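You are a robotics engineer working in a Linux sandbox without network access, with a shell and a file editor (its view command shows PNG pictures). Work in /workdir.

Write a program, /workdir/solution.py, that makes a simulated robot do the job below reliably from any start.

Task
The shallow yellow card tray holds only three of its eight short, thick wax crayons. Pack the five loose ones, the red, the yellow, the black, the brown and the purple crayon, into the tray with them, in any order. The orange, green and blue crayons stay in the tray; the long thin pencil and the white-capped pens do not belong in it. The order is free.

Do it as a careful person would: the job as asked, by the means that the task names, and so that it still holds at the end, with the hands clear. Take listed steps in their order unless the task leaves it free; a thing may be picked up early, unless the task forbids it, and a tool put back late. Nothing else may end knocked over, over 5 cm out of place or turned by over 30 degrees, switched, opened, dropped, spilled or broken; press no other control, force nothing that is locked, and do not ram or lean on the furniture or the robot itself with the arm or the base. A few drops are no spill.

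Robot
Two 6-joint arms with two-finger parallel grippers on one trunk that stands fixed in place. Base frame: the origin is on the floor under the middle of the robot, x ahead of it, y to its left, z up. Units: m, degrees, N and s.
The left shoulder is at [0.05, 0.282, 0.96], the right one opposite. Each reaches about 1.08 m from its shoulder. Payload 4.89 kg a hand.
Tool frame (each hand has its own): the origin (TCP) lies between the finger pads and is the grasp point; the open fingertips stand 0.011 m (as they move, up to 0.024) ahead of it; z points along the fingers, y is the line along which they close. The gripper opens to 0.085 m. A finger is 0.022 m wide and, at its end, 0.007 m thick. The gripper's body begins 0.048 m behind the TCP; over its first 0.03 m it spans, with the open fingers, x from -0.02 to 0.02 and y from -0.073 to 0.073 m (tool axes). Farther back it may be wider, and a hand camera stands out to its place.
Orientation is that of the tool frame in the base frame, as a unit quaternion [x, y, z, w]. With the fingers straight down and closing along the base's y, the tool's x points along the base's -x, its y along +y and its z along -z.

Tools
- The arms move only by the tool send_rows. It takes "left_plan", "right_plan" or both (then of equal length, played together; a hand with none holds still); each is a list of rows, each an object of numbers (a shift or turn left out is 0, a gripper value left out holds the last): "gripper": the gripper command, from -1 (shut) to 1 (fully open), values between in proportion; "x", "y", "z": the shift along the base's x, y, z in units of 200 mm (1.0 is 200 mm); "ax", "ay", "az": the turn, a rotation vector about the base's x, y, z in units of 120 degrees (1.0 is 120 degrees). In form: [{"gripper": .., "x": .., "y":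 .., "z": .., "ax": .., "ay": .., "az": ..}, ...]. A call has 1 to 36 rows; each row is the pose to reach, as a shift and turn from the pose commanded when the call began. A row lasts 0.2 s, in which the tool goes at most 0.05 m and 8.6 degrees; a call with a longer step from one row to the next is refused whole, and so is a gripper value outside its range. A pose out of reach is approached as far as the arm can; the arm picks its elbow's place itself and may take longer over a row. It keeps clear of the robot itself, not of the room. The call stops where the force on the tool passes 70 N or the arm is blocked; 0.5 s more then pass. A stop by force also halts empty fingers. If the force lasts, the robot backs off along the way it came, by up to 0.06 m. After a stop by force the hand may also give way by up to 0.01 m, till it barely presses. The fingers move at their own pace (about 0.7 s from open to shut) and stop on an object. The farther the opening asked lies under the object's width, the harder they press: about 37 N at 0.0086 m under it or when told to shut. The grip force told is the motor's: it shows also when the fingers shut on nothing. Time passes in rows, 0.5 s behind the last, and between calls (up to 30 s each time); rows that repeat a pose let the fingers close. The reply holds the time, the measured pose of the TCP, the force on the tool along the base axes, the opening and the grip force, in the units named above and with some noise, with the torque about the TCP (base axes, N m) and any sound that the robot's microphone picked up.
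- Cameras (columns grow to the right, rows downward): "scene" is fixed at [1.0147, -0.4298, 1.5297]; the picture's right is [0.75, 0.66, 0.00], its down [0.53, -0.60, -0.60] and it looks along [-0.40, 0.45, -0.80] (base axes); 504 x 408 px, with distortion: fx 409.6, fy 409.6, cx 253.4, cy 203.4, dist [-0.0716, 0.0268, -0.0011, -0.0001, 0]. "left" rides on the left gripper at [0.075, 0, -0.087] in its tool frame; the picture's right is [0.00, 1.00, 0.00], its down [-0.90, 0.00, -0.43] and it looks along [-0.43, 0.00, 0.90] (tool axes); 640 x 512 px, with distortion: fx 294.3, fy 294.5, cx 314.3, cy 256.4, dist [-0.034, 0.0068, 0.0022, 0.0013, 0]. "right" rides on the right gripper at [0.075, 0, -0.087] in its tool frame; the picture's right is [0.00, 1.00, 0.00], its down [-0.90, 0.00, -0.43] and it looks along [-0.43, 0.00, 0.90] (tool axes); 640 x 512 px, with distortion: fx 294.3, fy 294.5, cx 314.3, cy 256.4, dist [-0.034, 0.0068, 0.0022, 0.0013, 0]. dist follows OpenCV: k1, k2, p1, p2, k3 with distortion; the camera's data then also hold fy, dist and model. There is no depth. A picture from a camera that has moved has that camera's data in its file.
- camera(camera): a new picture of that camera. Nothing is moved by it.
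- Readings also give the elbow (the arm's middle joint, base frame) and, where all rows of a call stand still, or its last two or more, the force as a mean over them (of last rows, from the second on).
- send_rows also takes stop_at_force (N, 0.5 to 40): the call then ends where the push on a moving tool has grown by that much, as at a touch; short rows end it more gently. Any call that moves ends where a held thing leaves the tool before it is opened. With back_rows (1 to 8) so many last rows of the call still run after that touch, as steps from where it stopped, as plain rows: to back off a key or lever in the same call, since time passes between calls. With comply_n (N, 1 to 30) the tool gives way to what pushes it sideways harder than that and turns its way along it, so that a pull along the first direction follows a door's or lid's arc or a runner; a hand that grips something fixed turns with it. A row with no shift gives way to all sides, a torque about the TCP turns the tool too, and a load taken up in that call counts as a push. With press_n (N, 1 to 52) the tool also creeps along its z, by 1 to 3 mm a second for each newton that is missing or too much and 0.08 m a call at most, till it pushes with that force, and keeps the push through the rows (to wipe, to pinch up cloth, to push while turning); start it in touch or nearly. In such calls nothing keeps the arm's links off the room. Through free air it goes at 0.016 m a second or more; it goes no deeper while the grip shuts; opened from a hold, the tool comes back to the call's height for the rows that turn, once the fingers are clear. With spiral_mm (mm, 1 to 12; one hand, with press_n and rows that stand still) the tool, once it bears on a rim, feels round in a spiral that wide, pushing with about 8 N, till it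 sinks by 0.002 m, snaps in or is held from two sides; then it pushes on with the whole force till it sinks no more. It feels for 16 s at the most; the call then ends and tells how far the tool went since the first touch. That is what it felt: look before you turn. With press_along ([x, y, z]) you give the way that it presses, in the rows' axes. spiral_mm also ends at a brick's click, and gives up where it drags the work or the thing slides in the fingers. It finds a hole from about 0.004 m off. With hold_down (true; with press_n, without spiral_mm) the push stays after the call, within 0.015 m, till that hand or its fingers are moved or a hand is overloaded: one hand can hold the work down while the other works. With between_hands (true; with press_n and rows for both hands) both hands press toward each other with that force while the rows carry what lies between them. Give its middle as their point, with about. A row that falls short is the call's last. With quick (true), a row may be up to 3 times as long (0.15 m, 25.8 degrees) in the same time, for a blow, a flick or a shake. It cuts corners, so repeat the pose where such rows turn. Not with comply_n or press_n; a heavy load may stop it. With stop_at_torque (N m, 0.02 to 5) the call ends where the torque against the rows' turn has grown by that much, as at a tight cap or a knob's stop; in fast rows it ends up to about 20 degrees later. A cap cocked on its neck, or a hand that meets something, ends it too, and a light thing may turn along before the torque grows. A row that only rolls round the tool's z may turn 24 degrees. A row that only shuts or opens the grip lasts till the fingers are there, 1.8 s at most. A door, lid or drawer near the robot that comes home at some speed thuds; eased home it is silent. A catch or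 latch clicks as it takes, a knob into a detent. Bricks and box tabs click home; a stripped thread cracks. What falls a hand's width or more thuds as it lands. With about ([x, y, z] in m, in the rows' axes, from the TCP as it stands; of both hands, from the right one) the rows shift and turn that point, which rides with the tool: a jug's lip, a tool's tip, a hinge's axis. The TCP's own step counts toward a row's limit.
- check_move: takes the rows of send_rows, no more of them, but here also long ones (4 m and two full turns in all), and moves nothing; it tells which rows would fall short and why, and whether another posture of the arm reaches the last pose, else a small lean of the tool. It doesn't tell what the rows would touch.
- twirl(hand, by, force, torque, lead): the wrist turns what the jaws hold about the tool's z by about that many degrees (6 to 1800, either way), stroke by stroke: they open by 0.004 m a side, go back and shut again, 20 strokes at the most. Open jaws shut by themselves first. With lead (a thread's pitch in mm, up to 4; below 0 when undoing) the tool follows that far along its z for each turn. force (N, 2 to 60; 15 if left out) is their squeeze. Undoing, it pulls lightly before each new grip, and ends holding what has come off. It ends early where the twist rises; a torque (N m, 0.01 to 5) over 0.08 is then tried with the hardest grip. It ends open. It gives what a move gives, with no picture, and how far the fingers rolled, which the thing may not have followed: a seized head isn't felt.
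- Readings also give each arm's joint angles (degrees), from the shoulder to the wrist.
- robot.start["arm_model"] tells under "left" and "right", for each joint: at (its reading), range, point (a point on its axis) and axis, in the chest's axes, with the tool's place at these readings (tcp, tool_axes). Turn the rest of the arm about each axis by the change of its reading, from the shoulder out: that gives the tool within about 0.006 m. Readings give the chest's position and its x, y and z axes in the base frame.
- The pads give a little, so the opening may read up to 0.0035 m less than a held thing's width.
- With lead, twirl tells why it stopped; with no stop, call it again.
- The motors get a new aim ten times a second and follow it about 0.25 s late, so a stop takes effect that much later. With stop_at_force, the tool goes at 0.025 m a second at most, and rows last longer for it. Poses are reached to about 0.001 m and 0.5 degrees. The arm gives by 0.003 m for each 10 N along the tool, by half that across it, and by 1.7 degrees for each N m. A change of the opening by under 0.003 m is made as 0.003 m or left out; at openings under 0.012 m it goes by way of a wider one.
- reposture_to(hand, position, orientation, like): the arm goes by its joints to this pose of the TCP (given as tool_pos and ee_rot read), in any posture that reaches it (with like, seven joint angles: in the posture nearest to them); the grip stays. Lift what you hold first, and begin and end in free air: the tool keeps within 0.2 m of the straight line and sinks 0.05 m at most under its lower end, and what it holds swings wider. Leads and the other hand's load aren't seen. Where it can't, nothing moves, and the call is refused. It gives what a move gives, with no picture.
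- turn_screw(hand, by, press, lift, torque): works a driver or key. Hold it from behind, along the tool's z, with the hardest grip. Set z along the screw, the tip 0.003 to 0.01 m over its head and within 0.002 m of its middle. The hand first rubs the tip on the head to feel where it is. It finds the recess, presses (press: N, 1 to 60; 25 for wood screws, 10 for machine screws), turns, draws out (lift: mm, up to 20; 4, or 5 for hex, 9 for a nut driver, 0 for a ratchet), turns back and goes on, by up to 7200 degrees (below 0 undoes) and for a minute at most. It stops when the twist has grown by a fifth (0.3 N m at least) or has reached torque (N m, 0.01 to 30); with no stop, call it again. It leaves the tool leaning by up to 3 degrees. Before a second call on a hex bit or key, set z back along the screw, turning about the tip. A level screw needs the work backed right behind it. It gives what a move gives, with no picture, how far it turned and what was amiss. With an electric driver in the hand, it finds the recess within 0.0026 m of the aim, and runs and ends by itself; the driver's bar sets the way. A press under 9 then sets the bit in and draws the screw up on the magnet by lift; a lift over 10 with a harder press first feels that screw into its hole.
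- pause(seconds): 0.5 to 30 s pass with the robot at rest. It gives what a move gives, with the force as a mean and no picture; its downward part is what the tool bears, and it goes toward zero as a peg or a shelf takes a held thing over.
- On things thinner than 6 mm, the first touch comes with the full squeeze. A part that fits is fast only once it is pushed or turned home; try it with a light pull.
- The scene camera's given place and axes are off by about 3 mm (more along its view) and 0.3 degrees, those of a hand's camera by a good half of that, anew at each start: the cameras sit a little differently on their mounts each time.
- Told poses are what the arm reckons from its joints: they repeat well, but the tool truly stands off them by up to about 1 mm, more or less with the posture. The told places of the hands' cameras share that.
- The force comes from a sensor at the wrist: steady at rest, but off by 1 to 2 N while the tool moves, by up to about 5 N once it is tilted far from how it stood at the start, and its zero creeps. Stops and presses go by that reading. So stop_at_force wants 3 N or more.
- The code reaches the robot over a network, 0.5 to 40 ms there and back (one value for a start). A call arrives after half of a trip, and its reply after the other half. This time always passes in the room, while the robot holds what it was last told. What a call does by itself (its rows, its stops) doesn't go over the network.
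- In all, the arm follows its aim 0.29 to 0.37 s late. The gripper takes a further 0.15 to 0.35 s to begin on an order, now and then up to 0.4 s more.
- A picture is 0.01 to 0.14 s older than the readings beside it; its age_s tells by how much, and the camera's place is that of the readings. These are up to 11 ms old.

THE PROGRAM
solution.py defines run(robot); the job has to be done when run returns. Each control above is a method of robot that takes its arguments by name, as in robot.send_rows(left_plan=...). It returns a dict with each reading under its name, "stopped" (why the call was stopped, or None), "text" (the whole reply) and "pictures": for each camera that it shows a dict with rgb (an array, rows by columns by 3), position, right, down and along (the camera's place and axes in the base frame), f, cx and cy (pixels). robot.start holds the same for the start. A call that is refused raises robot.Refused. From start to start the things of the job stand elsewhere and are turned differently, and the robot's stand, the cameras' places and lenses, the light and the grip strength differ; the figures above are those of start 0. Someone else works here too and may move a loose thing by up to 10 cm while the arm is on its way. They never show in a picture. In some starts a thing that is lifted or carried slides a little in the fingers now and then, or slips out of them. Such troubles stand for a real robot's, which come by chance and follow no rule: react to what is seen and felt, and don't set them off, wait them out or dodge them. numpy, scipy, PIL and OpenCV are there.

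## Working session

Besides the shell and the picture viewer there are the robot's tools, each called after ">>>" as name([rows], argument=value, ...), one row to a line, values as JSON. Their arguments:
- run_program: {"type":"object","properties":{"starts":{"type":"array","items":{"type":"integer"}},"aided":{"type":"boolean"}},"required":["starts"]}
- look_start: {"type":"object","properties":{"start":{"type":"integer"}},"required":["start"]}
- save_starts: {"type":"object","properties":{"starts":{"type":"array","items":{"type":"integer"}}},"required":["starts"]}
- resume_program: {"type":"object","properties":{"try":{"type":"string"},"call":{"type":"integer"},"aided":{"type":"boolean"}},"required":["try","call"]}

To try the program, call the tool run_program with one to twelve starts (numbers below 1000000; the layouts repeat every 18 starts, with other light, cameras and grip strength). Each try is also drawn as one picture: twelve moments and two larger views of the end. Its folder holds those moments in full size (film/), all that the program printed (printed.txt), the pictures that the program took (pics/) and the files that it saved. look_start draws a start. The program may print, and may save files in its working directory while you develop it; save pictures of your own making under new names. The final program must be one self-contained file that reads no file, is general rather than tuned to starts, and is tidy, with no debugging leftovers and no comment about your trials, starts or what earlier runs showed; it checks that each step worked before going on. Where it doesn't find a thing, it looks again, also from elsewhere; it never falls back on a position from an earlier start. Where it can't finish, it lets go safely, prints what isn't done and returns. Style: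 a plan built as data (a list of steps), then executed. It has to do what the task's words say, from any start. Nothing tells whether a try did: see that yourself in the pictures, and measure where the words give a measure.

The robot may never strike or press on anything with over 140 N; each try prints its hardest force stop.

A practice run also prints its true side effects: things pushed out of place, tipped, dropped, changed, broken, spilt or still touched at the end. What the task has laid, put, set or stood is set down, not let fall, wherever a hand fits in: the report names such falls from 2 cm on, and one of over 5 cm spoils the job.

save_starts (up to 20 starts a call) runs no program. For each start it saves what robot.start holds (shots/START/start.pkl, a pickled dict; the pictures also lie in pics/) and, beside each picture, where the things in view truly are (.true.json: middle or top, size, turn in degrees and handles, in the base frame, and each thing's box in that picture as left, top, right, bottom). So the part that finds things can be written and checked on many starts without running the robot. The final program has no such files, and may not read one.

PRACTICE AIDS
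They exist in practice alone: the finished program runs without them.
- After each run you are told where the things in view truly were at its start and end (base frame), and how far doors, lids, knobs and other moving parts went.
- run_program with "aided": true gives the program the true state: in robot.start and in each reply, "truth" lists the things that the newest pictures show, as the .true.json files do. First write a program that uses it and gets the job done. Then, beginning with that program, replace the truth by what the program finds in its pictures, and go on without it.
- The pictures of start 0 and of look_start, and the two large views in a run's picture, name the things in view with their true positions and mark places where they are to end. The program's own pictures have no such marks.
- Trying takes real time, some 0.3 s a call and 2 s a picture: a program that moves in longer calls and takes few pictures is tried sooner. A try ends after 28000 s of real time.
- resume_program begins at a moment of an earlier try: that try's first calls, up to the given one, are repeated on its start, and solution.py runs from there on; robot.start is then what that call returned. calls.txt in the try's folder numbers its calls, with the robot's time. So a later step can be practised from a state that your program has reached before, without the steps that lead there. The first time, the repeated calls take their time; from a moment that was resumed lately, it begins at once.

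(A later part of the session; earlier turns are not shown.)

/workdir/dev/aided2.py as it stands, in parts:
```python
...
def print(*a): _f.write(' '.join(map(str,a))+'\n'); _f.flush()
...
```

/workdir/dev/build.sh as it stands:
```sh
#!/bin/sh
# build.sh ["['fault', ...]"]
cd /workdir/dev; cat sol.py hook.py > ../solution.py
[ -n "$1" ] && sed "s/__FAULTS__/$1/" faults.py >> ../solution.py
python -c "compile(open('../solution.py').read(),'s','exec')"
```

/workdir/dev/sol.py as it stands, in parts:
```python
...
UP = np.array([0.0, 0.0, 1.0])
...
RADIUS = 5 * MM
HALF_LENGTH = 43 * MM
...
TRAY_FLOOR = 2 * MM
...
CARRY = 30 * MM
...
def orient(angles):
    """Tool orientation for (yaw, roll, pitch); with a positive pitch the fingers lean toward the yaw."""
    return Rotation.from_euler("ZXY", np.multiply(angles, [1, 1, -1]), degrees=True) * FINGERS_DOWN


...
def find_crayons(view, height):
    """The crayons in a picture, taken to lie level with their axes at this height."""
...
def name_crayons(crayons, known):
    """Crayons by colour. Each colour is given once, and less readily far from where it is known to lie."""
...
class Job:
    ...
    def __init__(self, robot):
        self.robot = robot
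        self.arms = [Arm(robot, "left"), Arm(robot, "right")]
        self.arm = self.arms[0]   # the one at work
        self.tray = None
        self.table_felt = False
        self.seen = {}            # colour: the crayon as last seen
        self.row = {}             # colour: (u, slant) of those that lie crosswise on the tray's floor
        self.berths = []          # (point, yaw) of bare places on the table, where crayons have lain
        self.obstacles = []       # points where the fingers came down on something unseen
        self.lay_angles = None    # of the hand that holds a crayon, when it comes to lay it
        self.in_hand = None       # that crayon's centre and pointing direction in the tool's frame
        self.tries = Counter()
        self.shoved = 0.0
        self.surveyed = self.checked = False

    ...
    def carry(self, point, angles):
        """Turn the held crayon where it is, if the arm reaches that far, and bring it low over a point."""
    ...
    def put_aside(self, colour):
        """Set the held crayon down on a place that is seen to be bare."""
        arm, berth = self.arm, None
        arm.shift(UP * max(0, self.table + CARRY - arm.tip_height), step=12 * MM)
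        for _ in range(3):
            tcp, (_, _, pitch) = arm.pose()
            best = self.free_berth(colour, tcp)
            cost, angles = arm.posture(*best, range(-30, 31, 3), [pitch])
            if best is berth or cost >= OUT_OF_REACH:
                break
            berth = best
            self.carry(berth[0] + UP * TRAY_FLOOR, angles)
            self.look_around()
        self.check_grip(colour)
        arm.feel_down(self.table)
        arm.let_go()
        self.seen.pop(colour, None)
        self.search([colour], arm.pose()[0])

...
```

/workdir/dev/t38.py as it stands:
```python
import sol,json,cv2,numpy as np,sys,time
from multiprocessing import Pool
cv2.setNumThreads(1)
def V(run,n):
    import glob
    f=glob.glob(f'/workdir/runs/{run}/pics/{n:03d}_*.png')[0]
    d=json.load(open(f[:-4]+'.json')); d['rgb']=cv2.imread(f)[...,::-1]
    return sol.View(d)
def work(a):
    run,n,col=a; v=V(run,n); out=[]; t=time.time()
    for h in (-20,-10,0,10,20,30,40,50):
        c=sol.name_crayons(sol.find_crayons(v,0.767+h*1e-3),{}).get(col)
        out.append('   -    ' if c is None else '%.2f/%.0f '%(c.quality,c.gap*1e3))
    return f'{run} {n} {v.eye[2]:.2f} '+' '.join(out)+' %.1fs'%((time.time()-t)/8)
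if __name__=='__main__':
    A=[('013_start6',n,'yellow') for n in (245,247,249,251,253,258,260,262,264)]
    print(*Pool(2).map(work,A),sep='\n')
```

>>> run_program(starts=[7,10,11,13,14,15])

```text
start 7: the program ran to its end; ended at 662 s after 389 calls; force stops 0; side effects: none; picture: runs/016_start7/film.png
truly, at the start (base frame, m): wax crayon middle [0.8, 0.25, 0.765], turned -90.0 degrees; crayon tray inside top [0.888, 0.054, 0.762], turned -11.0 degrees; wax crayon middle [0.8, 0.18, 0.765], turned -90.0 degrees; wax crayon middle [0.8, -0.08, 0.765], turned -90.0 degrees; wax crayon middle [0.8, -0.15, 0.765], turned -90.0 degrees; wax crayon middle [0.8, -0.22, 0.765], turned -90.0 degrees; wax crayon middle [0.831, 0.064, 0.767], turned -11.0 degrees; wax crayon middle [0.843, 0.063, 0.767], turned 169.0 degrees; wax crayon middle [0.855, 0.06, 0.767], turned -11.0 degrees; crayon tray middle [0.888, 0.054, 0.769], turned -11.0 degrees
truly, at the end (base frame, m): wax crayon middle [0.922, 0.048, 0.767], turned -11.0 degrees; crayon tray inside top [0.885, 0.054, 0.762], turned -11.0 degrees; wax crayon middle [0.898, 0.052, 0.767], turned -11.0 degrees; wax crayon middle [0.865, 0.059, 0.767], turned -11.0 degrees; wax crayon middle [0.875, 0.057, 0.767], turned 169.0 degrees; wax crayon middle [0.888, 0.054, 0.767], turned 169.0 degrees
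truly, parts that move: compass head turns from 0 (shut) to 48 (open) degrees: 11.8 at the start, 11.8 to 11.8 on the way, 11.8 at the end; compass needle leg turns from 6 (shut) to 90 (open) degrees: 23.6 at the start, 23.6 to 23.6 on the way, 23.6 at the end; compass clamp nut turns from 0 (shut) to 180 (open) degrees: 0 at the start, 0 to 0 on the way, 0 at the end; right table drawer slides from 0 (shut) to 300 (open) mm: 0 at the start, 0 to 0 on the way, 0 at the end; left table drawer slides from 0 (shut) to 300 (open) mm: 0 at the start, 0 to 0 on the way, 0 at the end
lay: injected slip
lay: injected slip
pick: something is in the fingers' way at the purple crayon
lay: injected slip
lay: the red crayon has slid in the fingers
All eight crayons lie in the tray.

start 10: the program ran to its end; ended at 683 s after 406 calls; force stops 0; side effects: none; picture: runs/016_start10/film.png
truly, at the start (base frame, m): wax crayon middle [0.8, 0.25, 0.765], turned -90.0 degrees; crayon tray inside top [0.877, 0.053, 0.762], turned 75.0 degrees; wax crayon middle [0.8, 0.18, 0.765], turned -90.0 degrees; wax crayon middle [0.8, -0.08, 0.765], turned -90.0 degrees; wax crayon middle [0.8, -0.15, 0.765], turned -90.0 degrees; wax crayon middle [0.8, -0.22, 0.765], turned -90.0 degrees; crayon tray middle [0.877, 0.053, 0.769], turned 75.0 degrees; wax crayon middle [0.869, 0.02, 0.767], turned 75.0 degrees; wax crayon middle [0.863, -0.003, 0.767], turned 75.0 degrees; wax crayon middle [0.865, 0.008, 0.767], turned -105.0 degrees
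truly, at the end (base frame, m): wax crayon middle [0.888, 0.109, 0.767], turned -101.0 degrees; crayon tray inside top [0.885, 0.097, 0.762], turned 78.0 degrees; wax crayon middle [0.885, 0.097, 0.767], turned 78.0 degrees; wax crayon middle [0.881, 0.075, 0.767], turned -102.0 degrees; wax crayon middle [0.884, 0.087, 0.767], turned -102.0 degrees; wax crayon middle [0.894, 0.133, 0.767], turned -102.0 degrees
truly, parts that move: compass head turns from 0 (shut) to 48 (open) degrees: 11.8 at the start, 11.8 to 11.8 on the way, 11.8 at the end; compass clamp nut turns from 0 (shut) to 180 (open) degrees: 0 at the start, 0 to 0 on the way, 0 at the end; compass needle leg turns from 6 (shut) to 90 (open) degrees: 23.6 at the start, 23.6 to 23.6 on the way, 23.6 at the end; right table drawer slides from 0 (shut) to 300 (open) mm: 0 at the start, 0 to 0 on the way, 0 at the end
lay: injected slip
lay: injected slip
pick: something is in the fingers' way at the purple crayon
lay: injected slip
lay: injected slip
All eight crayons lie in the tray.

start 11: the program ran to its end; ended at 601 s after 381 calls; force stops 0; side effects: none; picture: runs/016_start11/film.png
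truly, at the start (base frame, m): wax crayon middle [0.75, 0.25, 0.765], turned -90.0 degrees; crayon tray inside top [0.777, 0.039, 0.762], turned -35.0 degrees; wax crayon middle [0.75, 0.18, 0.765], turned -90.0 degrees; wax crayon middle [0.75, -0.08, 0.765], turned -90.0 degrees; wax crayon middle [0.75, -0.15, 0.765], turned -90.0 degrees; wax crayon middle [0.75, -0.22, 0.765], turned -90.0 degrees; wax crayon middle [0.729, 0.072, 0.767], turned -35.0 degrees; wax crayon middle [0.74, 0.066, 0.767], turned 145.0 degrees; wax crayon middle [0.749, 0.058, 0.767], turned -35.0 degrees; crayon tray middle [0.777, 0.039, 0.769], turned -35.0 degrees
truly, at the end (base frame, m): wax crayon middle [0.768, 0.046, 0.767], turned 145.0 degrees; crayon tray inside top [0.777, 0.039, 0.762], turned -35.0 degrees; wax crayon middle [0.758, 0.052, 0.767], turned 144.0 degrees; wax crayon middle [0.777, 0.038, 0.767], turned -35.0 degrees; wax crayon middle [0.786, 0.032, 0.767], turned -35.0 degrees; wax crayon middle [0.805, 0.018, 0.767], turned -35.0 degrees; wax crayon middle [0.729, 0.072, 0.767], turned -35.0 degrees
truly, parts that move: compass head turns from 0 (shut) to 48 (open) degrees: 11.8 at the start, 11.8 to 11.8 on the way, 11.8 at the end; compass needle leg turns from 6 (shut) to 90 (open) degrees: 23.6 at the start, 23.6 to 23.6 on the way, 23.6 at the end; compass clamp nut turns from 0 (shut) to 180 (open) degrees: 0 at the start, 0 to 0 on the way, 0 at the end; left table drawer slides from 0 (shut) to 300 (open) mm: 0 at the start, 0 to 0 on the way, 0 at the end; right table drawer slides from 0 (shut) to 300 (open) mm: 0 at the start, 0 to 0 on the way, 0 at the end; silver safety pin point turns from 0 (shut) to 28 (open) degrees: 0 at the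 start, 0 to 0 on the way, 0 at the end
lay: injected slip
lay: injected slip
lay: injected slip
pick: something is in the fingers' way at the brown crayon
lay: injected slip
All eight crayons lie in the tray.

start 13: the program ran to its end; ended at 476 s after 293 calls; force stops 0; side effects: wax crayon was let fall 2 cm into its place; picture: runs/016_start13/film.png
truly, at the start (base frame, m): wax crayon middle [0.8, 0.3, 0.765], turned -90.0 degrees; crayon tray inside top [0.775, 0.109, 0.762], turned -30.0 degrees; wax crayon middle [0.8, 0.23, 0.765], turned -90.0 degrees; wax crayon middle [0.8, -0.03, 0.765], turned -90.0 degrees; wax crayon middle [0.8, -0.1, 0.765], turned -90.0 degrees; wax crayon middle [0.8, -0.17, 0.765], turned -90.0 degrees; wax crayon middle [0.725, 0.138, 0.767], turned -30.0 degrees; wax crayon middle [0.735, 0.132, 0.767], turned 150.0 degrees; wax crayon middle [0.745, 0.126, 0.767], turned -30.0 degrees; crayon tray middle [0.775, 0.109, 0.769], turned -30.0 degrees; compass head middle [0.981, 0.199, 0.765], turned to 11.8 degrees (shut 0.0, open 48.0); left table drawer middle [0.856, 0.41, 0.665], slid to 0.0 (shut 0.0, open 0.3)
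truly, at the end (base frame, m): wax crayon middle [0.785, 0.103, 0.767], turned 150.0 degrees; crayon tray inside top [0.775, 0.109, 0.762], turned -30.0 degrees; wax crayon middle [0.805, 0.09, 0.767], turned -31.0 degrees; wax crayon middle [0.743, 0.128, 0.767], turned -29.0 degrees; wax crayon middle [0.767, 0.113, 0.767], turned -30.0 degrees; wax crayon middle [0.776, 0.108, 0.767], turned -30.0 degrees; wax crayon middle [0.724, 0.138, 0.767], turned -30.0 degrees; wax crayon middle [0.733, 0.134, 0.767], turned 151.0 degrees; wax crayon middle [0.752, 0.122, 0.767], turned 150.0 degrees
truly, parts that move: compass head turns from 0 (shut) to 48 (open) degrees: 11.8 at the start, 11.8 to 11.8 on the way, 11.8 at the end; left table drawer slides from 0 (shut) to 300 (open) mm: 0 at the start, 0 to 0 on the way, 0 at the end; compass needle leg turns from 6 (shut) to 90 (open) degrees: 23.6 at the start, 23.6 to 23.6 on the way, 23.6 at the end; compass clamp nut turns from 0 (shut) to 180 (open) degrees: 0 at the start, 0 to 0 on the way, 0 at the end; right table drawer slides from 0 (shut) to 300 (open) mm: 0 at the start, 0 to 0 on the way, 0 at the end; silver safety pin point turns from 0 (shut) to 28 (open) degrees: 0 at the start, 0 to 0 on the way, 0 at the end
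lay: injected slip
lay: injected slip
lay: the yellow crayon has slid in the fingers
pick: something is in the fingers' way at the red crayon
All eight crayons lie in the tray.

start 14: the program ran to its end; ended at 443 s after 279 calls; force stops 0; side effects: none; picture: runs/016_start14/film.png
truly, at the start (base frame, m): wax crayon middle [0.85, 0.25, 0.765], turned -90.0 degrees; crayon tray inside top [0.758, 0.035, 0.762], turned -168.0 degrees; wax crayon middle [0.85, 0.18, 0.765], turned -90.0 degrees; wax crayon middle [0.85, -0.08, 0.765], turned -90.0 degrees; wax crayon middle [0.85, -0.15, 0.765], turned -90.0 degrees; wax crayon middle [0.85, -0.22, 0.765], turned -90.0 degrees; crayon tray middle [0.758, 0.035, 0.769], turned -168.0 degrees; wax crayon middle [0.791, 0.042, 0.767], turned -168.0 degrees; wax crayon middle [0.803, 0.044, 0.767], turned 12.0 degrees; wax crayon middle [0.815, 0.047, 0.767], turned -168.0 degrees
truly, at the end (base frame, m): wax crayon middle [0.767, 0.038, 0.767], turned 12.0 degrees; crayon tray inside top [0.758, 0.035, 0.762], turned -168.0 degrees; wax crayon middle [0.778, 0.04, 0.767], turned -168.0 degrees; wax crayon middle [0.757, 0.035, 0.767], turned 12.0 degrees; wax crayon middle [0.746, 0.031, 0.767], turned -168.0 degrees; wax crayon middle [0.723, 0.028, 0.767], turned -168.0 degrees
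truly, parts that move: compass head turns from 0 (shut) to 48 (open) degrees: 11.8 at the start, 11.8 to 11.8 on the way, 11.8 at the end; compass needle leg turns from 6 (shut) to 90 (open) degrees: 23.6 at the start, 23.6 to 23.6 on the way, 23.6 at the end; compass clamp nut turns from 0 (shut) to 180 (open) degrees: 0 at the start, 0 to 0 on the way, 0 at the end; right table drawer slides from 0 (shut) to 300 (open) mm: 0 at the start, 0 to 0 on the way, 0 at the end; left table drawer slides from 0 (shut) to 300 (open) mm: 0 at the start, 0 to 0 on the way, 0 at the end
lay: injected slip
lay: injected slip
lay: injected slip
lay: injected slip
All eight crayons lie in the tray.

start 15: the program ran to its end; ended at 420 s after 276 calls; force stops 0; side effects: none; picture: runs/016_start15/film.png
truly, at the start (base frame, m): wax crayon middle [0.8, 0.2, 0.765], turned -90.0 degrees; crayon tray inside top [0.753, -0.016, 0.762], turned -106.0 degrees; wax crayon middle [0.8, 0.13, 0.765], turned -90.0 degrees; wax crayon middle [0.8, -0.13, 0.765], turned -90.0 degrees; wax crayon middle [0.8, -0.2, 0.765], turned -90.0 degrees; wax crayon middle [0.8, -0.27, 0.765], turned -90.0 degrees; wax crayon middle [0.766, 0.028, 0.767], turned 74.0 degrees; wax crayon middle [0.768, 0.04, 0.767], turned -106.0 degrees; wax crayon middle [0.762, 0.017, 0.767], turned -106.0 degrees; crayon tray middle [0.753, -0.016, 0.769], turned -106.0 degrees
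truly, at the end (base frame, m): wax crayon middle [0.753, -0.016, 0.767], turned 74.0 degrees; crayon tray inside top [0.753, -0.016, 0.762], turned -105.0 degrees; wax crayon middle [0.76, 0.007, 0.767], turned 74.0 degrees; wax crayon middle [0.757, -0.006, 0.767], turned -106.0 degrees; wax crayon middle [0.751, -0.027, 0.767], turned 74.0 degrees; wax crayon middle [0.745, -0.049, 0.767], turned -106.0 degrees
truly, parts that move: compass head turns from 0 (shut) to 48 (open) degrees: 11.8 at the start, 11.8 to 11.8 on the way, 11.8 at the end; compass needle leg turns from 6 (shut) to 90 (open) degrees: 23.6 at the start, 23.6 to 23.6 on the way, 23.6 at the end; compass clamp nut turns from 0 (shut) to 180 (open) degrees: 0 at the start, 0 to 0 on the way, 0 at the end; right table drawer slides from 0 (shut) to 300 (open) mm: 0 at the start, 0 to 0 on the way, 0 at the end
lay: injected slip
lay: injected slip
lay: injected slip
lay: injected slip
All eight crayons lie in the tray.
```

```bash
cd /workdir && grep -n "FAULT\|TROUBLE\|fault\|gauge\|PRESS\|SHOVE\|PUSH\|rake\|get_at (True\|stock" runs/016_start10/trace.txt | sed "s/'//g; s/\.0,/,/g; s/\.0\]/]/g" | awk '/take_stock/{print substr($0,1,50);next}{print substr($0,1,170)}'; for r in 7 11 15 14; do echo $r; grep -n "FAULT\|TROUBLE\|PRESS\|SHOVE\|PUSH\|get_at (True" runs/016_start$r/trace.txt | sed "s/'//g; s/\.0,/,/g; s/\.0\]/]/g" | cut -c1-150; done
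```

```text
8:   take_stock ([879.8, 54.1, 758.2], 75.3, 1, [(
20:FAULT black roll
35:  fault from [802.1, -78.9, 816.5] row 1 of 4.783364521112567 step [15.6, 25.6, 0]
45:   take_stock ([879.4, 53.9, 759.5], 75.3, 1, [
55:SHOVE_TRAY
68:   rake ([884.2, 70.8, 761.5], [13.7, 52.1, 0], 0.0)
72:   take_stock ([884, 71.7, 759.5], 75.1, 0.96, 
73:   get_at (True, (black, [834.6, -10, 764.5], uv, [-91.6, 26.7], slant, 0, z, [5, 5], gap, 53.9, grip, [4.3, 0, 0, 15]))
111:   take_stock ([878.4, 71.5, 760.4], 75.1, 1, 
146:   take_stock ([884.1, 70, 759.4], 75, 1, [(or
159:   rake ([887.8, 82.8, 761.4], [-5.1, -18.8, 0], 14.0)
164:   take_stock ([884.1, 70.3, 759.4], 75, 1, [(
165:FAULT brown long
179:  fault [-18.8, 60.5] 90 5.832946485995926
193:   take_stock ([883.9, 70.2, 759.4], 74.9, 1, 
202:SHOVE_TRAY
214:   rake ([890.2, 91.6, 761.4], [49.5, -13.3, 0], 0.0)
218:   take_stock ([898.4, 69, 759.4], 68.2, 1, [(
219:   get_at (True, (brown, [822.8, 68.1, 764.4], uv, [-28.9, 69.9], slant, -83, z, [5, 5], gap, 53.3, grip, [2.1, -30, 0, 15]))
258:   take_stock ([893.7, 69.6, 759.7], 67.9, 1, 
294:   take_stock ([899.5, 68.6, 759.5], 67.9, 1, 
307:   rake ([906.8, 85.9, 761.5], [-5.5, -13.6, 0], 14.0)
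312:   take_stock ([899.5, 68.7, 759.5], 67.9, 1, 
313:FAULT purple late
318:  fault [0, 19.7, 0]
325:  TROUBLE pick something is in the fingers way at the purple crayon
332:   take_stock ([899.5, 68.4, 759.5], 67.9, 1, 
339:FAULT yellow path
354:  fault [29.7, 41.7] 0 2.745518605212256
367:   take_stock ([898.8, 68.7, 759.5], 67.9, 0.7
391:   gauge (yellow, [877.5, 108.7, 778.6], uv, [29, 35.8], slant, 0, z, [8.3, 25.8], gap, 54.5, grip, [8.7, -11.6, 10.8, 24])
419:   take_stock ([887.4, 97.4, 759.5], 78.2, 0.9
453:   take_stock ([887.6, 97.6, 759.5], 78.1, 1, 
466:   rake ([895.5, 134.5, 761.5], [-4.3, -20.8, 0], 14.0)
471:   take_stock ([887.3, 97.6, 759.5], 78.1, 1, 
472:FAULT red fall
486:  fault
497:   take_stock ([887.4, 97.5, 759.6], 78.1, 1, 
535:   take_stock ([887.3, 97.5, 759.4], 78.1, 1, 
572:   take_stock ([887.1, 97.4, 760], 78.1, 1, [(
585:   rake ([896.5, 140.9, 762], [-3.4, -16.1, 0], 14.0)
590:   take_stock ([887.1, 97.7, 760], 78.1, 1, [(
623:   take_stock ([887.3, 97.5, 759.5], 78.1, 1, 
628:   take_stock ([887.4, 97.5, 759.5], 78.1, 1, 
632:   take_stock ([887.8, 97.9, 759.5], 78.2, 1, 
636:   take_stock ([888.5, 96.9, 759.5], 78.1, 1, 
7
20:FAULT black path
142:FAULT brown path
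262:FAULT purple late
275:  TROUBLE pick something is in the fingers way at the purple crayon
376:FAULT yellow roll
498:FAULT red tilt
518:  TROUBLE measure_hold the red crayon has slid in the fingers
519:  TROUBLE lay the red crayon has slid in the fingers
11
20:FAULT yellow path
163:FAULT red roll
245:FAULT black rim
366:FAULT brown late
378:  TROUBLE pick something is in the fingers way at the brown crayon
478:FAULT purple over
15
16:FAULT yellow path
100:FAULT red roll
131:FAULT black roll
307:FAULT brown slide
361:FAULT purple fall
14
20:FAULT yellow slide
74:FAULT red roll
156:FAULT black rim
281:FAULT brown fall
364:FAULT purple roll
```

```bash
cd /workdir && sed -n 388,419p runs/016_start10/trace.txt | sed "s/'//g; s/\.0,/,/g; s/\.0\]/]/g" | sed 's/ err \[[^]]*\]//; s/ elb [0-9.]*//' | cut -c1-200; python - <<'E'
import glob,cv2,numpy as np
C=open('runs/016_start10/calls.txt').read().splitlines()
fs=sorted(glob.glob('runs/016_start10/pics/*.png'))
print([f.split('/')[-1] for f in fs if 235<int(f.split('/')[-1][:3])<320])
E
```

```text
   look (247, left)
      248 l 436.3 [917.3, 61.2, 893.7] [0, 0, 10] F [-0.5, 0.6, 0] w 0.0848 0.1  
   look (249, left)
   gauge (yellow, [877.5, 108.7, 778.6], uv, [29, 35.8], slant, 0, z, [8.3, 25.8], gap, 54.5, grip, [8.7, -11.6, 10.8, 24])
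      250 l 444.3 [874.2, 121.9, 833.4] [-38, -0, 0] F [0.1, -0.7, 0.3] w 0.024 0.1  
   get_at (False, (yellow, [877.5, 108.7, 778.6], uv, [29, 35.8], slant, 0, z, [8.3, 25.8], gap, 54.5, grip, [8.7, -11.6, 10.8, 24]))
      251 l 445.8 [886.4, 104.5, 813.8] [-22, 0, 0] F [-0.1, 0.2, 0.4] w 0.024 0.0  
      252 l 446.7 [886.4, 104.7, 811.4] [-22, 0, 0] F [-0.1, -0.2, 0.3] w 0.024 0.0 feel 
      253 l 451.0 [886.3, 104.9, 793.1] [-22, 0, 0] F [0, 0, 0.8] w 0.024 0.0 feel 
   lower (769.4, 769.0)
      254 l 452.3 [886.5, 105, 793.5] [-22, 0, 0] F [0.2, 0.1, 1.7] w 0.01 18.3  
      255 l 453.6 [886.5, 104.9, 825.4] [-22, 0, 0] F [-0.1, -0.4, -0.3] w 0.0096 18.5  
PUT_ASIDE yellow
      256 l 454.5 [886.5, 105, 825.3] [-22, 0, 0] F [0, -0.2, -0.1] w 0.0096 18.5  
      257 l 456.0 [886.3, 104.9, 809.7] [-0, 0, 0] F [-0.3, -0.2, 0.2] w 0.0096 18.3  
      258 l 457.5 [812.3, 180.8, 809.4] [-0, 0, 0] F [0.1, -0.5, -0.2] w 0.0096 18.5  
   look (259, left)
   spot [(red, [802, 249], 0, 0.54, -0.82, 53.1), (orange, [878, 40], 167, 0.27, -0.44, 54.6)]
      260 l 460.7 [812.6, 180.6, 791.9] [-0, 0, 0] F [-0.5, -0.1, 1.4] w 0.0096 18.8 feel stopped in row 8 (left hand): the force on the tool changed by as much as was asked; the c
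      261 l 461.6 [812.6, 180.7, 792.9] [-0, 0, 0] F [-0.1, -0.3, 0.6] w 0.0096 18.9  
   lower (747.5, 767.6)
   feel_down 8.1
      262 l 463.4 [812.6, 180.7, 792.9] [-0, 0, 0] F [-0.1, -0.5, 0.9] w 0.0136 0.1  
      263 l 464.9 [812.4, 180.4, 814.5] [-0, 0, 0] F [-0.2, -0.4, -0.1] w 0.0136 0.0  
      264 l 466.0 [812.4, 180.7, 833.9] [-0, 0, 0] F [-0.3, -0.3, -0.2] w 0.0136 0.1  
      265 l 467.9 [811.8, 180.7, 929.5] [-0, -0, 0] F [0.1, -0.4, -0.4] w 0.0852 0.0  
   look (266, left)
   spot [(yellow, [798, 181], 0, 0.52, -1.19, 53.6), (red, [802, 250], 0, 0.47, -0.84, 53.5)]
      267 l 470.9 [899.1, 71.2, 864] [-0, -0, 4] F [-0.5, 0.2, 0.1] w 0.0852 0.2  
   look (268, left)
   spot []
   take_stock ([887.4, 97.4, 759.5], 78.2, 0.99, [(orange, -56.5, 0.2), (green, -46.4, 0.0), (blue, -31.9, 0.2), (black, -18.1, 0.6), (brown, -7.4, 0.4)], v, [-1.5, -0.3, -1.3, -0.8, -1.3], q, 0.44, t
['238_left.png', '240_left.png', '249_left.png', '252_right.png', '256_left.png', '274_left.png', '276_left.png', '278_left.png', '280_left.png', '282_left.png', '286_right.png', '289_left.png', '291_left.png', '302_left.png', '310_left.png', '312_left.png', '314_left.png']
```

```bash
cd /workdir/dev && python - <<'E'
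s=open('sol.py').read()
def rep(a,b):
    global s
    assert s.count(a)==1,(s.count(a),a)
    s=s.replace(a,b)
rep('''        arm = self.arm
        tcp = point + UP * (RADIUS + CARRY) - orient(angles).apply(self.in_hand[0])
''','''        arm = self.arm
        centre, pointing = orient(angles).apply(self.in_hand)
        droop = HALF_LENGTH * abs(pointing[2])
        tcp = point + UP * (RADIUS + CARRY + droop) - centre
''')
rep('''            self.carry(berth[0] + UP * TRAY_FLOOR, angles)''','''            self.carry(berth[0] + UP * RADIUS, angles)''')
open('sol.py','w').write(s)
E
python -c "import sol"; awk 'length>120' sol.py; cd ..; sh dev/build.sh "['path','path','roll','roll','over','rim','rim','row','askew','side','slide','tilt','late','moved','tray']"
```

```text
(no output)
```

>>> run_program(starts=[16,17,0,2,5,8])

```text
start 16: the program ran to its end; ended at 539 s after 325 calls; force stops 0; side effects: wax crayon was let fall 3 cm into its place; picture: runs/017_start16/film.png
truly, at the start (base frame, m): wax crayon middle [0.85, 0.25, 0.765], turned -90.0 degrees; crayon tray inside top [0.776, 0.045, 0.762], turned -108.0 degrees; wax crayon middle [0.85, 0.18, 0.765], turned -90.0 degrees; wax crayon middle [0.85, -0.08, 0.765], turned -90.0 degrees; wax crayon middle [0.85, -0.15, 0.765], turned -90.0 degrees; wax crayon middle [0.85, -0.22, 0.765], turned -90.0 degrees; wax crayon middle [0.794, 0.1, 0.767], turned -108.0 degrees; wax crayon middle [0.791, 0.088, 0.767], turned 72.0 degrees; wax crayon middle [0.787, 0.077, 0.767], turned -108.0 degrees; crayon tray middle [0.776, 0.045, 0.769], turned -108.0 degrees
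truly, at the end (base frame, m): wax crayon middle [0.78, 0.055, 0.767], turned 71.0 degrees; crayon tray inside top [0.776, 0.045, 0.762], turned -108.0 degrees; wax crayon middle [0.784, 0.064, 0.767], turned -109.0 degrees; wax crayon middle [0.778, 0.045, 0.767], turned 71.0 degrees; wax crayon middle [0.774, 0.036, 0.767], turned -109.0 degrees; wax crayon middle [0.786, 0.084, 0.767], turned -109.0 degrees
truly, parts that move: compass head turns from 0 (shut) to 48 (open) degrees: 11.8 at the start, 11.8 to 11.8 on the way, 11.8 at the end; compass needle leg turns from 6 (shut) to 90 (open) degrees: 23.6 at the start, 23.6 to 23.6 on the way, 23.6 at the end; compass clamp nut turns from 0 (shut) to 180 (open) degrees: 0 at the start, 0 to 0 on the way, 0 at the end; right table drawer slides from 0 (shut) to 300 (open) mm: 0 at the start, 0 to 0 on the way, 0 at the end; left table drawer slides from 0 (shut) to 300 (open) mm: 0 at the start, 0 to 0 on the way, 0 at the end
pick: the fingers did not close on the yellow crayon alone
lay: the red crayon has slid in the fingers
lay: injected slip
lay: injected slip
check_packed: the brown crayon does not lie in the row
lay: injected slip
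All eight crayons lie in the tray.

start 17: the program ran to its end; ended at 3263 s after 1234 calls; force stops 0; side effects: none; picture: runs/017_start17/film.png
truly, at the start (base frame, m): wax crayon middle [0.85, 0.25, 0.765], turned -90.0 degrees; crayon tray inside top [0.912, 0.016, 0.762], turned 74.0 degrees; wax crayon middle [0.85, 0.18, 0.765], turned -90.0 degrees; wax crayon middle [0.85, -0.08, 0.765], turned -90.0 degrees; wax crayon middle [0.85, -0.15, 0.765], turned -90.0 degrees; wax crayon middle [0.85, -0.22, 0.765], turned -90.0 degrees
truly, at the end (base frame, m): wax crayon middle [0.924, 0.056, 0.767], turned -106.0 degrees; crayon tray inside top [0.918, 0.036, 0.762], turned 74.0 degrees; wax crayon middle [0.918, 0.035, 0.767], turned 74.0 degrees; wax crayon middle [0.911, 0.012, 0.767], turned 74.0 degrees; wax crayon middle [0.915, 0.026, 0.767], turned 74.0 degrees; wax crayon middle [0.971, -0.013, 0.778], turned -104.0 degrees
truly, parts that move: compass head turns from 0 (shut) to 48 (open) degrees: 11.8 at the start, 11.8 to 11.8 on the way, 11.8 at the end; compass clamp nut turns from 0 (shut) to 180 (open) degrees: 0 at the start, 0 to 0 on the way, 0 at the end; compass needle leg turns from 6 (shut) to 90 (open) degrees: 23.6 at the start, 23.6 to 23.6 on the way, 23.6 at the end; right table drawer slides from 0 (shut) to 300 (open) mm: 0 at the start, 0 to 0 on the way, 0 at the end
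lay: injected slip
lay: injected slip
pick: the purple crayon does not show where it should
pick: the purple crayon does not show where it should
pick: the purple crayon does not show where it should
pick: the purple crayon does not show where it should
pick: the purple crayon does not show where it should
lay: injected slip
lay: injected slip
Not done. Not seen to lie in the tray: purple.

start 0: the program ran to its end; ended at 402 s after 259 calls; force stops 0; side effects: wax crayon was let fall 3 cm into its place; picture: runs/017_start0/film.png
truly, at the start (base frame, m): wax crayon middle [0.8, 0.2, 0.765], turned -90.0 degrees; crayon tray inside top [0.771, -0.02, 0.762], turned -70.0 degrees; wax crayon middle [0.8, 0.13, 0.765], turned -90.0 degrees; wax crayon middle [0.8, -0.13, 0.765], turned -90.0 degrees; wax crayon middle [0.8, -0.2, 0.765], turned -90.0 degrees; wax crayon middle [0.8, -0.27, 0.765], turned -90.0 degrees; wax crayon middle [0.751, 0.034, 0.767], turned -70.0 degrees; wax crayon middle [0.755, 0.023, 0.767], turned 110.0 degrees; wax crayon middle [0.759, 0.012, 0.767], turned -70.0 degrees; crayon tray middle [0.771, -0.02, 0.769], turned -70.0 degrees; left table drawer middle [0.856, 0.31, 0.665], slid to 0.0 (shut 0.0, open 0.3); compass head middle [0.981, 0.099, 0.765], turned to 11.8 degrees (shut 0.0, open 48.0)
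truly, at the end (base frame, m): wax crayon middle [0.766, -0.008, 0.767], turned 111.0 degrees; crayon tray inside top [0.771, -0.02, 0.762], turned -70.0 degrees; wax crayon middle [0.763, 0.002, 0.767], turned -70.0 degrees; wax crayon middle [0.77, -0.018, 0.767], turned 110.0 degrees; wax crayon middle [0.775, -0.027, 0.767], turned -70.0 degrees; wax crayon middle [0.781, -0.065, 0.767], turned 91.0 degrees
truly, parts that move: left table drawer slides from 0 (shut) to 300 (open) mm: 0 at the start, 0 to 0 on the way, 0 at the end; compass head turns from 0 (shut) to 48 (open) degrees: 11.8 at the start, 11.8 to 11.8 on the way, 11.8 at the end; compass needle leg turns from 6 (shut) to 90 (open) degrees: 23.6 at the start, 23.6 to 23.6 on the way, 23.6 at the end; compass clamp nut turns from 0 (shut) to 180 (open) degrees: 0 at the start, 0 to 0 on the way, 0 at the end; silver safety pin point turns from 0 (shut) to 28 (open) degrees: 0 at the start, 0 to 0 on the way, 0 at the end
lay: injected slip
pick: something is in the fingers' way at the black crayon
lay: injected slip
All eight crayons lie in the tray.

start 2: the program ran to its end; ended at 763 s after 439 calls; force stops 0; side effects: none; picture: runs/017_start2/film.png
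truly, at the start (base frame, m): wax crayon middle [0.8, 0.25, 0.765], turned -90.0 degrees; crayon tray inside top [0.857, 0.048, 0.762], turned -115.0 degrees; wax crayon middle [0.8, 0.18, 0.765], turned -90.0 degrees; wax crayon middle [0.8, -0.08, 0.765], turned -90.0 degrees; wax crayon middle [0.8, -0.15, 0.765], turned -90.0 degrees; wax crayon middle [0.8, -0.22, 0.765], turned -90.0 degrees; wax crayon middle [0.877, 0.089, 0.767], turned 65.0 degrees; wax crayon middle [0.881, 0.101, 0.767], turned -115.0 degrees; left table drawer middle [0.856, 0.36, 0.665], slid to 0.0 (shut 0.0, open 0.3); wax crayon middle [0.871, 0.079, 0.767], turned -115.0 degrees
truly, at the end (base frame, m): wax crayon middle [0.862, 0.059, 0.767], turned 65.0 degrees; crayon tray inside top [0.858, 0.049, 0.762], turned -115.0 degrees; wax crayon middle [0.866, 0.069, 0.767], turned -115.0 degrees; wax crayon middle [0.857, 0.049, 0.767], turned -115.0 degrees; wax crayon middle [0.841, 0.017, 0.767], turned -115.0 degrees; wax crayon middle [0.853, 0.039, 0.767], turned 65.0 degrees
truly, parts that move: left table drawer slides from 0 (shut) to 300 (open) mm: 0 at the start, 0 to 0 on the way, 0 at the end; compass head turns from 0 (shut) to 48 (open) degrees: 11.8 at the start, 11.8 to 11.8 on the way, 11.8 at the end; compass clamp nut turns from 0 (shut) to 180 (open) degrees: 0 at the start, 0 to 0 on the way, 0 at the end; compass needle leg turns from 6 (shut) to 90 (open) degrees: 23.6 at the start, 23.6 to 23.6 on the way, 23.6 at the end; silver safety pin point turns from 0 (shut) to 28 (open) degrees: 0 at the start, 0 to 0 on the way, 0 at the end
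lay: injected slip
lay: injected slip
lay: injected slip
lay: injected slip
lay: the tray is not where it was
All eight crayons lie in the tray.

start 5: the program ran to its end; ended at 468 s after 274 calls; force stops 0; side effects: wax crayon was let fall 3 cm into its place; picture: runs/017_start5/film.png
truly, at the start (base frame, m): wax crayon middle [0.8, 0.25, 0.765], turned -90.0 degrees; crayon tray inside top [0.758, -0.002, 0.762], turned -1.0 degrees; wax crayon middle [0.8, 0.18, 0.765], turned -90.0 degrees; wax crayon middle [0.8, -0.08, 0.765], turned -90.0 degrees; wax crayon middle [0.8, -0.15, 0.765], turned -90.0 degrees; wax crayon middle [0.8, -0.22, 0.765], turned -90.0 degrees; wax crayon middle [0.7, -0.001, 0.767], turned -1.0 degrees; wax crayon middle [0.724, -0.002, 0.767], turned -1.0 degrees; wax crayon middle [0.712, -0.001, 0.767], turned 179.0 degrees; crayon tray middle [0.758, -0.002, 0.769], turned -1.0 degrees
truly, at the end (base frame, m): wax crayon middle [0.759, -0.003, 0.767], turned -1.0 degrees; crayon tray inside top [0.757, -0.003, 0.762], turned -1.0 degrees; wax crayon middle [0.732, -0.003, 0.767], turned -1.0 degrees; wax crayon middle [0.743, -0.002, 0.767], turned -1.0 degrees; wax crayon middle [0.769, -0.004, 0.767], turned -1.0 degrees; wax crayon middle [0.795, -0.005, 0.767], turned -1.0 degrees
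truly, parts that move: compass head turns from 0 (shut) to 48 (open) degrees: 11.8 at the start, 11.8 to 11.8 on the way, 11.8 at the end; compass needle leg turns from 6 (shut) to 90 (open) degrees: 23.6 at the start, 23.6 to 23.6 on the way, 23.6 at the end; compass clamp nut turns from 0 (shut) to 180 (open) degrees: 0 at the start, 0 to 0 on the way, 0 at the end; right table drawer slides from 0 (shut) to 300 (open) mm: 0 at the start, 0 to 0 on the way, 0 at the end; left table drawer slides from 0 (shut) to 300 (open) mm: 0 at the start, 0 to 0 on the way, 0 at the end; silver safety pin point turns from 0 (shut) to 28 (open) degrees: 0 at the start, 0 to 0 on the way, 0 at the end
lay: injected slip
lay: injected slip
lay: injected slip
pick: something is in the fingers' way at the purple crayon
All eight crayons lie in the tray.

start 8: the program ran to its end; ended at 729 s after 423 calls; force stops 0; side effects: none; picture: runs/017_start8/film.png
truly, at the start (base frame, m): wax crayon middle [0.8, 0.25, 0.765], turned -90.0 degrees; crayon tray inside top [0.819, 0.083, 0.762], turned 95.0 degrees; wax crayon middle [0.8, 0.18, 0.765], turned -90.0 degrees; wax crayon middle [0.8, -0.08, 0.765], turned -90.0 degrees; wax crayon middle [0.8, -0.15, 0.765], turned -90.0 degrees; wax crayon middle [0.8, -0.22, 0.765], turned -90.0 degrees; crayon tray middle [0.819, 0.083, 0.769], turned 95.0 degrees; wax crayon middle [0.822, 0.049, 0.767], turned 95.0 degrees; wax crayon middle [0.823, 0.037, 0.767], turned -85.0 degrees; wax crayon middle [0.824, 0.025, 0.767], turned 95.0 degrees
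truly, at the end (base frame, m): wax crayon middle [0.816, 0.113, 0.767], turned -86.0 degrees; crayon tray inside top [0.818, 0.087, 0.762], turned 94.0 degrees; wax crayon middle [0.807, 0.147, 0.773], turned -92.0 degrees; wax crayon middle [0.82, 0.065, 0.767], turned -85.0 degrees; wax crayon middle [0.82, 0.075, 0.767], turned 95.0 degrees; wax crayon middle [0.818, 0.089, 0.767], turned 94.0 degrees
truly, parts that move: compass head turns from 0 (shut) to 48 (open) degrees: 11.8 at the start, 11.8 to 11.8 on the way, 11.8 at the end; compass needle leg turns from 6 (shut) to 90 (open) degrees: 23.6 at the start, 23.6 to 23.6 on the way, 23.6 at the end; compass clamp nut turns from 0 (shut) to 180 (open) degrees: 0 at the start, 0 to 0 on the way, 0 at the end; right table drawer slides from 0 (shut) to 300 (open) mm: 0 at the start, 0 to 0 on the way, 0 at the end; left table drawer slides from 0 (shut) to 300 (open) mm: 0 at the start, 0 to 0 on the way, 0 at the end
lay: injected slip
lay: injected slip
lay: injected slip
pick: the yellow crayon lies awkwardly
lay: injected slip
pick: the fingers did not close on the yellow crayon alone
check_packed: the yellow crayon does not lie in the row
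pick: the fingers did not close on the yellow crayon alone
check_packed: the yellow crayon does not lie in the row
lay: injected slip
Not done. Not seen to lie in the tray: yellow.
```

```bash
cd /workdir && python -c "import sys; sys.path.insert(0,'dev'); import sol" && grep -n "droop" dev/sol.py; F='FAULT\|TROUBLE\|fault\|gauge\|PRESS\|SHOVE\|PUSH\|get_at (True\|unseated\|lower.*8.0'; echo 17; grep -n "$F" runs/017_start17/trace.txt | sed "s/'//g; s/\.0,/,/g; s/\.0\]/]/g" | cut -c1-160 | head -34; echo 8; grep -n "$F" runs/017_start8/trace.txt | sed "s/'//g; s/\.0,/,/g; s/\.0\]/]/g" | cut -c1-160 | grep -v " lower (748" | tail -42
```

```text
1040:        droop = HALF_LENGTH * abs(pointing[2])
1041:        tcp = point + UP * (RADIUS + CARRY + droop) - centre
17
23:FAULT black moved
24:  fault [-65.4, 14.9, 0]
79:FAULT brown roll
95:  fault from [838, -145.7, 819.5] row 1 of 5.843160514776033 step [10.9, 28, 0]
114:SHOVE_TRAY
132:   get_at (True, (brown, [881.1, -50.3, 764.9], uv, [-91, 10.3], slant, -3, z, [5, 5], gap, 53.8, grip, [3.2, 0, 0, 15]))
159:   lower (748, 760.4)
182:   lower (748, 759.9)
224:FAULT purple over
239:  fault [-35.2, -46.6] 0 15.716122430958041
280:   gauge None
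309:   gauge None
338:   gauge None
367:   gauge None
396:   gauge None
427:   gauge None
456:   gauge None
485:   gauge None
487:  TROUBLE pick the purple crayon does not show where it should
523:   gauge None
552:   gauge None
583:   gauge None
612:   gauge None
641:   gauge None
672:   gauge None
701:   gauge None
730:   gauge None
732:  TROUBLE pick the purple crayon does not show where it should
768:   gauge None
799:   gauge None
828:   gauge None
859:   gauge None
888:   gauge None
917:   gauge None
8
173:SHOVE_TRAY
191:   get_at (True, (brown, [812.1, -0, 764.8], uv, [-89.4, 12.5], slant, 0, z, [5, 5], gap, 52.9, grip, [2.1, 0, 0, 15]))
283:FAULT purple askew
298:  fault [30, 0] -44.7958392590799 13.636481857705338
312:   unseated [(purple, [30.3, 0], 53.1, -44)] usual 53.1
323:   gauge (purple, [815.5, 120.8, 765.5], uv, [30.9, -0.2], slant, -44, z, [5.6, 5.5], gap, 54.2, grip, [7, 0, 0.5, 24])
409:FAULT yellow path
411:  TROUBLE pick the yellow crayon lies awkwardly
436:  fault [54.9, 9.4] 0 0.05061181526198703
449:   unseated [(yellow, [58.8, 4.1], 51.2, -2)] usual 53.7
459:   gauge (yellow, [807.7, 146.9, 771.4], uv, [57.4, 5.9], slant, 0, z, [14.5, 6.7], gap, 53.9, grip, [-0.6, 19.3, 9.4, 24])
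467:  TROUBLE pick the fingers did not close on the yellow crayon alone
477:   unseated [(yellow, [62.4, 4.3], 51.2, -3)] usual 53.7
488:PRESS_HOME yellow
493:   gauge (yellow, [807.7, 145.2, 771.6], uv, [61, 6], slant, 0, z, [14.4, 7.5], gap, 53.6, grip, [-1.9, -0.6, 6.7, 24])
498:   lower (766.9, 771.5, 8.0)
505:   unseated [(yellow, [62.6, 4.2], 51.3, -3)] usual 53.8
510:   unseated [(yellow, [61.2, 5.6], 52.8, -1)] usual 53.8
515:   unseated [(yellow, [63.6, 5.4], 52.6, -4)] usual 53.7
520:   unseated [(yellow, [62.5, 6.2], 53.6, -3)] usual 53.7
525:  TROUBLE check_packed the yellow crayon does not lie in the row
532:   unseated [(yellow, [62.4, 4.3], 51.1, -3)] usual 53.6
542:   gauge (yellow, [807.3, 146.2, 771.7], uv, [60.9, 5.9], slant, 0, z, [14.5, 7.4], gap, 53.8, grip, [-1.8, -0.7, 6.8, 24])
550:  TROUBLE pick the fingers did not close on the yellow crayon alone
560:   unseated [(yellow, [62.7, 4.1], 51.3, -3)] usual 53.8
565:PRESS_HOME yellow
570:   gauge (yellow, [807.5, 145.8, 771.2], uv, [60.9, 5.7], slant, 0, z, [14.2, 6.7], gap, 53.8, grip, [-1.8, -0.7, 6.3, 24])
575:   lower (766.9, 771.5, 8.0)
582:   unseated [(yellow, [62.4, 4], 51, -3)] usual 53.7
587:   unseated [(yellow, [61.1, 5.4], 52.7, -1)] usual 53.7
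592:   unseated [(yellow, [63.6, 5.2], 52.6, -5)] usual 53.8
597:   unseated [(yellow, [62.4, 5.9], 53.5, -3)] usual 53.7
602:   unseated [(yellow, [62.3, 3.7], 50.7, -3)] usual 53.9
603:  TROUBLE check_packed the yellow crayon does not lie in the row
610:   unseated [(yellow, [62.3, 4], 51.1, -3)] usual 53.7
616:FAULT red roll
631:  fault from [799.1, 250.7, 816.7] row 2 of 4.687811349065288 step [3.5, -29.8, 0]
642:   unseated [(yellow, [62.4, 4], 51, -3)] usual 53.7
681:   unseated [(yellow, [62.3, 4], 51, -3)] usual 53.7
687:   unseated [(yellow, [62.3, 4], 51, -3)] usual 53.7
692:   unseated [(yellow, [61.2, 5.4], 52.7, 0)] usual 53.8
697:   unseated [(yellow, [63.4, 5.2], 52.4, -4)] usual 53.6
```

```bash
cd /workdir && sed -n 240,310p runs/017_start17/trace.txt | sed "s/'//g; s/\.0,/,/g; s/\.0\]/]/g" | sed 's/ err \[[^]]*\]//; s/ elb [0-9.]*//; s/ F \[[^]]*\]//' | cut -c1-150 | grep -v "^   look" | head -48; python - <<'E'
import glob,cv2,numpy as np
fs=sorted(glob.glob('runs/017_start17/pics/*.png'),key=lambda f:int(f.split('/')[-1].split('_')[0]))
print([f.split('/')[-1] for f in fs if 150<int(f.split('/')[-1].split('_')[0])<235])
fs=sorted(glob.glob('runs/017_start8/pics/*.png'),key=lambda f:int(f.split('/')[-1].split('_')[0]))
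print([f.split('/')[-1] for f in fs[-6:]])
E
```

```text
      152 r 262.2 [941.1, -7.6, 818.8] [-16, -0, 25] w 0.0096 24.1  
      153 r 263.9 [941.1, -7.4, 818.7] [-16, -0, 25] w 0.0156 0.1  
      154 r 264.7 [941.1, -7.4, 818.7] [-16, -0, 25] w 0.0156 0.1  
      155 r 266.0 [941.1, -7.4, 818.7] [-16, -0, 25] w 0.0052 0.1  
RECOVER purple
      156 r 266.8 [941.1, -7.4, 818.7] [-16, -0, 25] w 0.0052 0.0  
      157 r 268.1 [941.1, -7.4, 818.7] [-16, -0, 25] w 0.014 0.0  
      158 r 269.5 [932.2, -4.6, 838.3] [-16, -0, 25] w 0.0144 0.1  
      159 r 271.4 [915.1, 21.5, 890.3] [-0, -0, 20] w 0.0853 0.0  
   spot []
   take_stock ([914.8, 39.8, 759.9], 74.3, 1, [(orange, -54.6, 0.3), (green, -43.8, 0.2), (blue, -34.1, 0.2), (black, -24.3, 0.2), (brown, -10.4, 0.2)
      161 r 273.8 [923, -22.8, 960.4] [-0, 0, 20] w 0.0853 0.0  
   spot []
      163 r 279.5 [551.3, -399.5, 1075.7] [-0, 0, -0] w 0.0853 0.2  
      164 l 283.9 [950, 75.2, 961.2] [-0, -0, 20] w 0.0853 0.2  
   spot []
      166 l 287.5 [815.5, 36.3, 929.1] [-0, -0, 0] w 0.0853 0.0  
   spot [(red, [847, 248], 0, 0.51, -0.79, 53.8), (yellow, [847, 178], 0, 0.48, -0.79, 54.0)]
      168 l 291.9 [549.3, 399.9, 1083.8] [-0, -0, 0] w 0.0853 0.0  
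      169 r 295.8 [916.2, -136.9, 938.5] [0, 0, 6] w 0.0853 0.1  
   spot []
      171 r 298.6 [989.3, -189.6, 961.4] [0, -0, 20] w 0.0853 0.1  
   spot [(purple, [973, 0], 149, 0.46, 0.83, 52.5)]
   order [purple, yellow, red]
PICK purple True
      173 r 303.4 [549.2, -399.7, 1075.8] [0, 0, 0] w 0.0853 0.0  
      174 l 306.9 [960.2, 74.6, 910.3] [0, -0, 20] w 0.0853 0.0  
      176 l 313.5 [933.1, 13.4, 909.6] [0, -0, 20] w 0.0853 0.1  
      178 l 320.2 [951.3, 50.7, 900.3] [0, -0, 20] w 0.0853 0.0  
      180 l 326.7 [923.4, 28.9, 913.7] [0, 0, 16] w 0.0853 0.1  
   gauge None
      182 l 335.0 [963.7, 5.9, 835.3] [-31, 0, 25] w 0.0236 0.1  
      183 l 336.8 [930.6, 34.4, 960.1] [0, -0, 20] w 0.0853 0.0  
   spot []
      185 l 339.2 [948.5, 74.3, 960.3] [-0, 0, 20] w 0.0853 0.0  
   spot []
      187 l 343.9 [549.6, 399.9, 1083.5] [-0, 0, 0] w 0.0853 0.1  
      188 r 347.1 [914.8, -138.8, 938.4] [-0, 0, 6] w 0.0853 0.0  
   spot []
      190 r 351.8 [550.1, -400.1, 1075.9] [-0, 0, -0] w 0.0853 0.0  
      191 l 355.7 [814.4, 35.6, 929.5] [-0, -0, 0] w 0.0853 0.0  
   spot [(red, [847, 249], 0, 0.53, -0.76, 53.9), (yellow, [847, 179], 0, 0.47, -0.88, 54.0)]
      193 l 360.9 [550.2, 400.4, 1083.8] [-0, -0, 0] w 0.0853 0.0  
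      194 r 364.1 [989.8, -190.7, 961.4] [-0, 0, 20] w 0.0853 0.1  
   spot [(purple, [973, 0], 149, 0.45, 0.88, 52.4)]
      196 r 368.8 [549.4, -400.1, 1075.4] [0, 0, 0] w 0.0853 0.0  
      197 l 372.2 [960, 73.6, 910.8] [-0, 0, 20] w 0.0853 0.1  
      199 l 379.1 [933, 11.9, 910] [-0, 0, 20] w 0.0853 0.0  
['160_left.png', '173_left.png', '176_right.png', '194_right.png', '196_right.png', '200_left.png', '202_left.png', '205_right.png', '207_right.png', '211_left.png', '213_left.png', '216_left.png', '218_left.png', '221_left.png', '224_left.png', '227_right.png', '230_left.png', '234_right.png']
['447_left.png', '456_left.png', '467_left.png', '469_left.png', '471_left.png', '473_left.png']
```

```bash
cd /workdir && python - <<'E'
import cv2,numpy as np
fs=['017_start17/pics/%s.png'%n for n in ('194_right','211_left','213_left','216_left','218_left')]+['017_start8/pics/467_left.png']
ims=[cv2.imread('runs/'+f)[0:340,90:530] for f in fs]
cv2.imwrite('dev/m.png',np.vstack([np.hstack(ims[:3]),np.hstack(ims[3:])]))
E
cd dev && cat > t40.py <<'E'
from t38 import *
def work2(a):
    run,n,col=a; v=V(run,n); out=[]
    for h in (-60,-48,-36,-24,-12,0,12,24,36,48,60):
        c=sol.name_crayons(sol.find_crayons(v,0.767+h*1e-3),{}).get(col)
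        out.append('   -   ' if c is None else '%.2f/%.0f'%(c.quality,c.gap*1e3))
    return f'{n} {v.eye.round(2)} '+' '.join(out)
if __name__=='__main__':
    print(*Pool(2).map(work2,[('017_start17',n,'purple') for n in (194,196,200,202,211,213,216,218)]),sep='\n')
E
python t40.py
```

```text
194 [0.81 0.02 0.95]    -       -       -       -       -       -       -       -       -       -       -   
196 [ 0.82 -0.02  1.02] 0.20/52    -       -       -       -       -       -       -    0.27/55 0.23/52    -   
200 [0.85 0.08 1.02] 0.31/53 0.25/51    -       -       -       -       -       -    0.22/56 0.21/53    -   
202 [0.74 0.04 1.02]    -       -       -       -       -       -       -       -       -       -       -   
211 [0.86 0.08 0.97] 0.31/54 0.25/51    -       -       -       -       -       -    0.33/54 0.21/50    -   
213 [0.83 0.01 0.97]    -       -       -       -       -       -       -       -       -       -    0.21/53
216 [0.85 0.05 0.96] 0.24/53    -       -       -       -       -       -       -       -       -       -   
218 [0.83 0.03 0.98]    -       -       -       -       -       -       -       -       -       -    0.21/54
```

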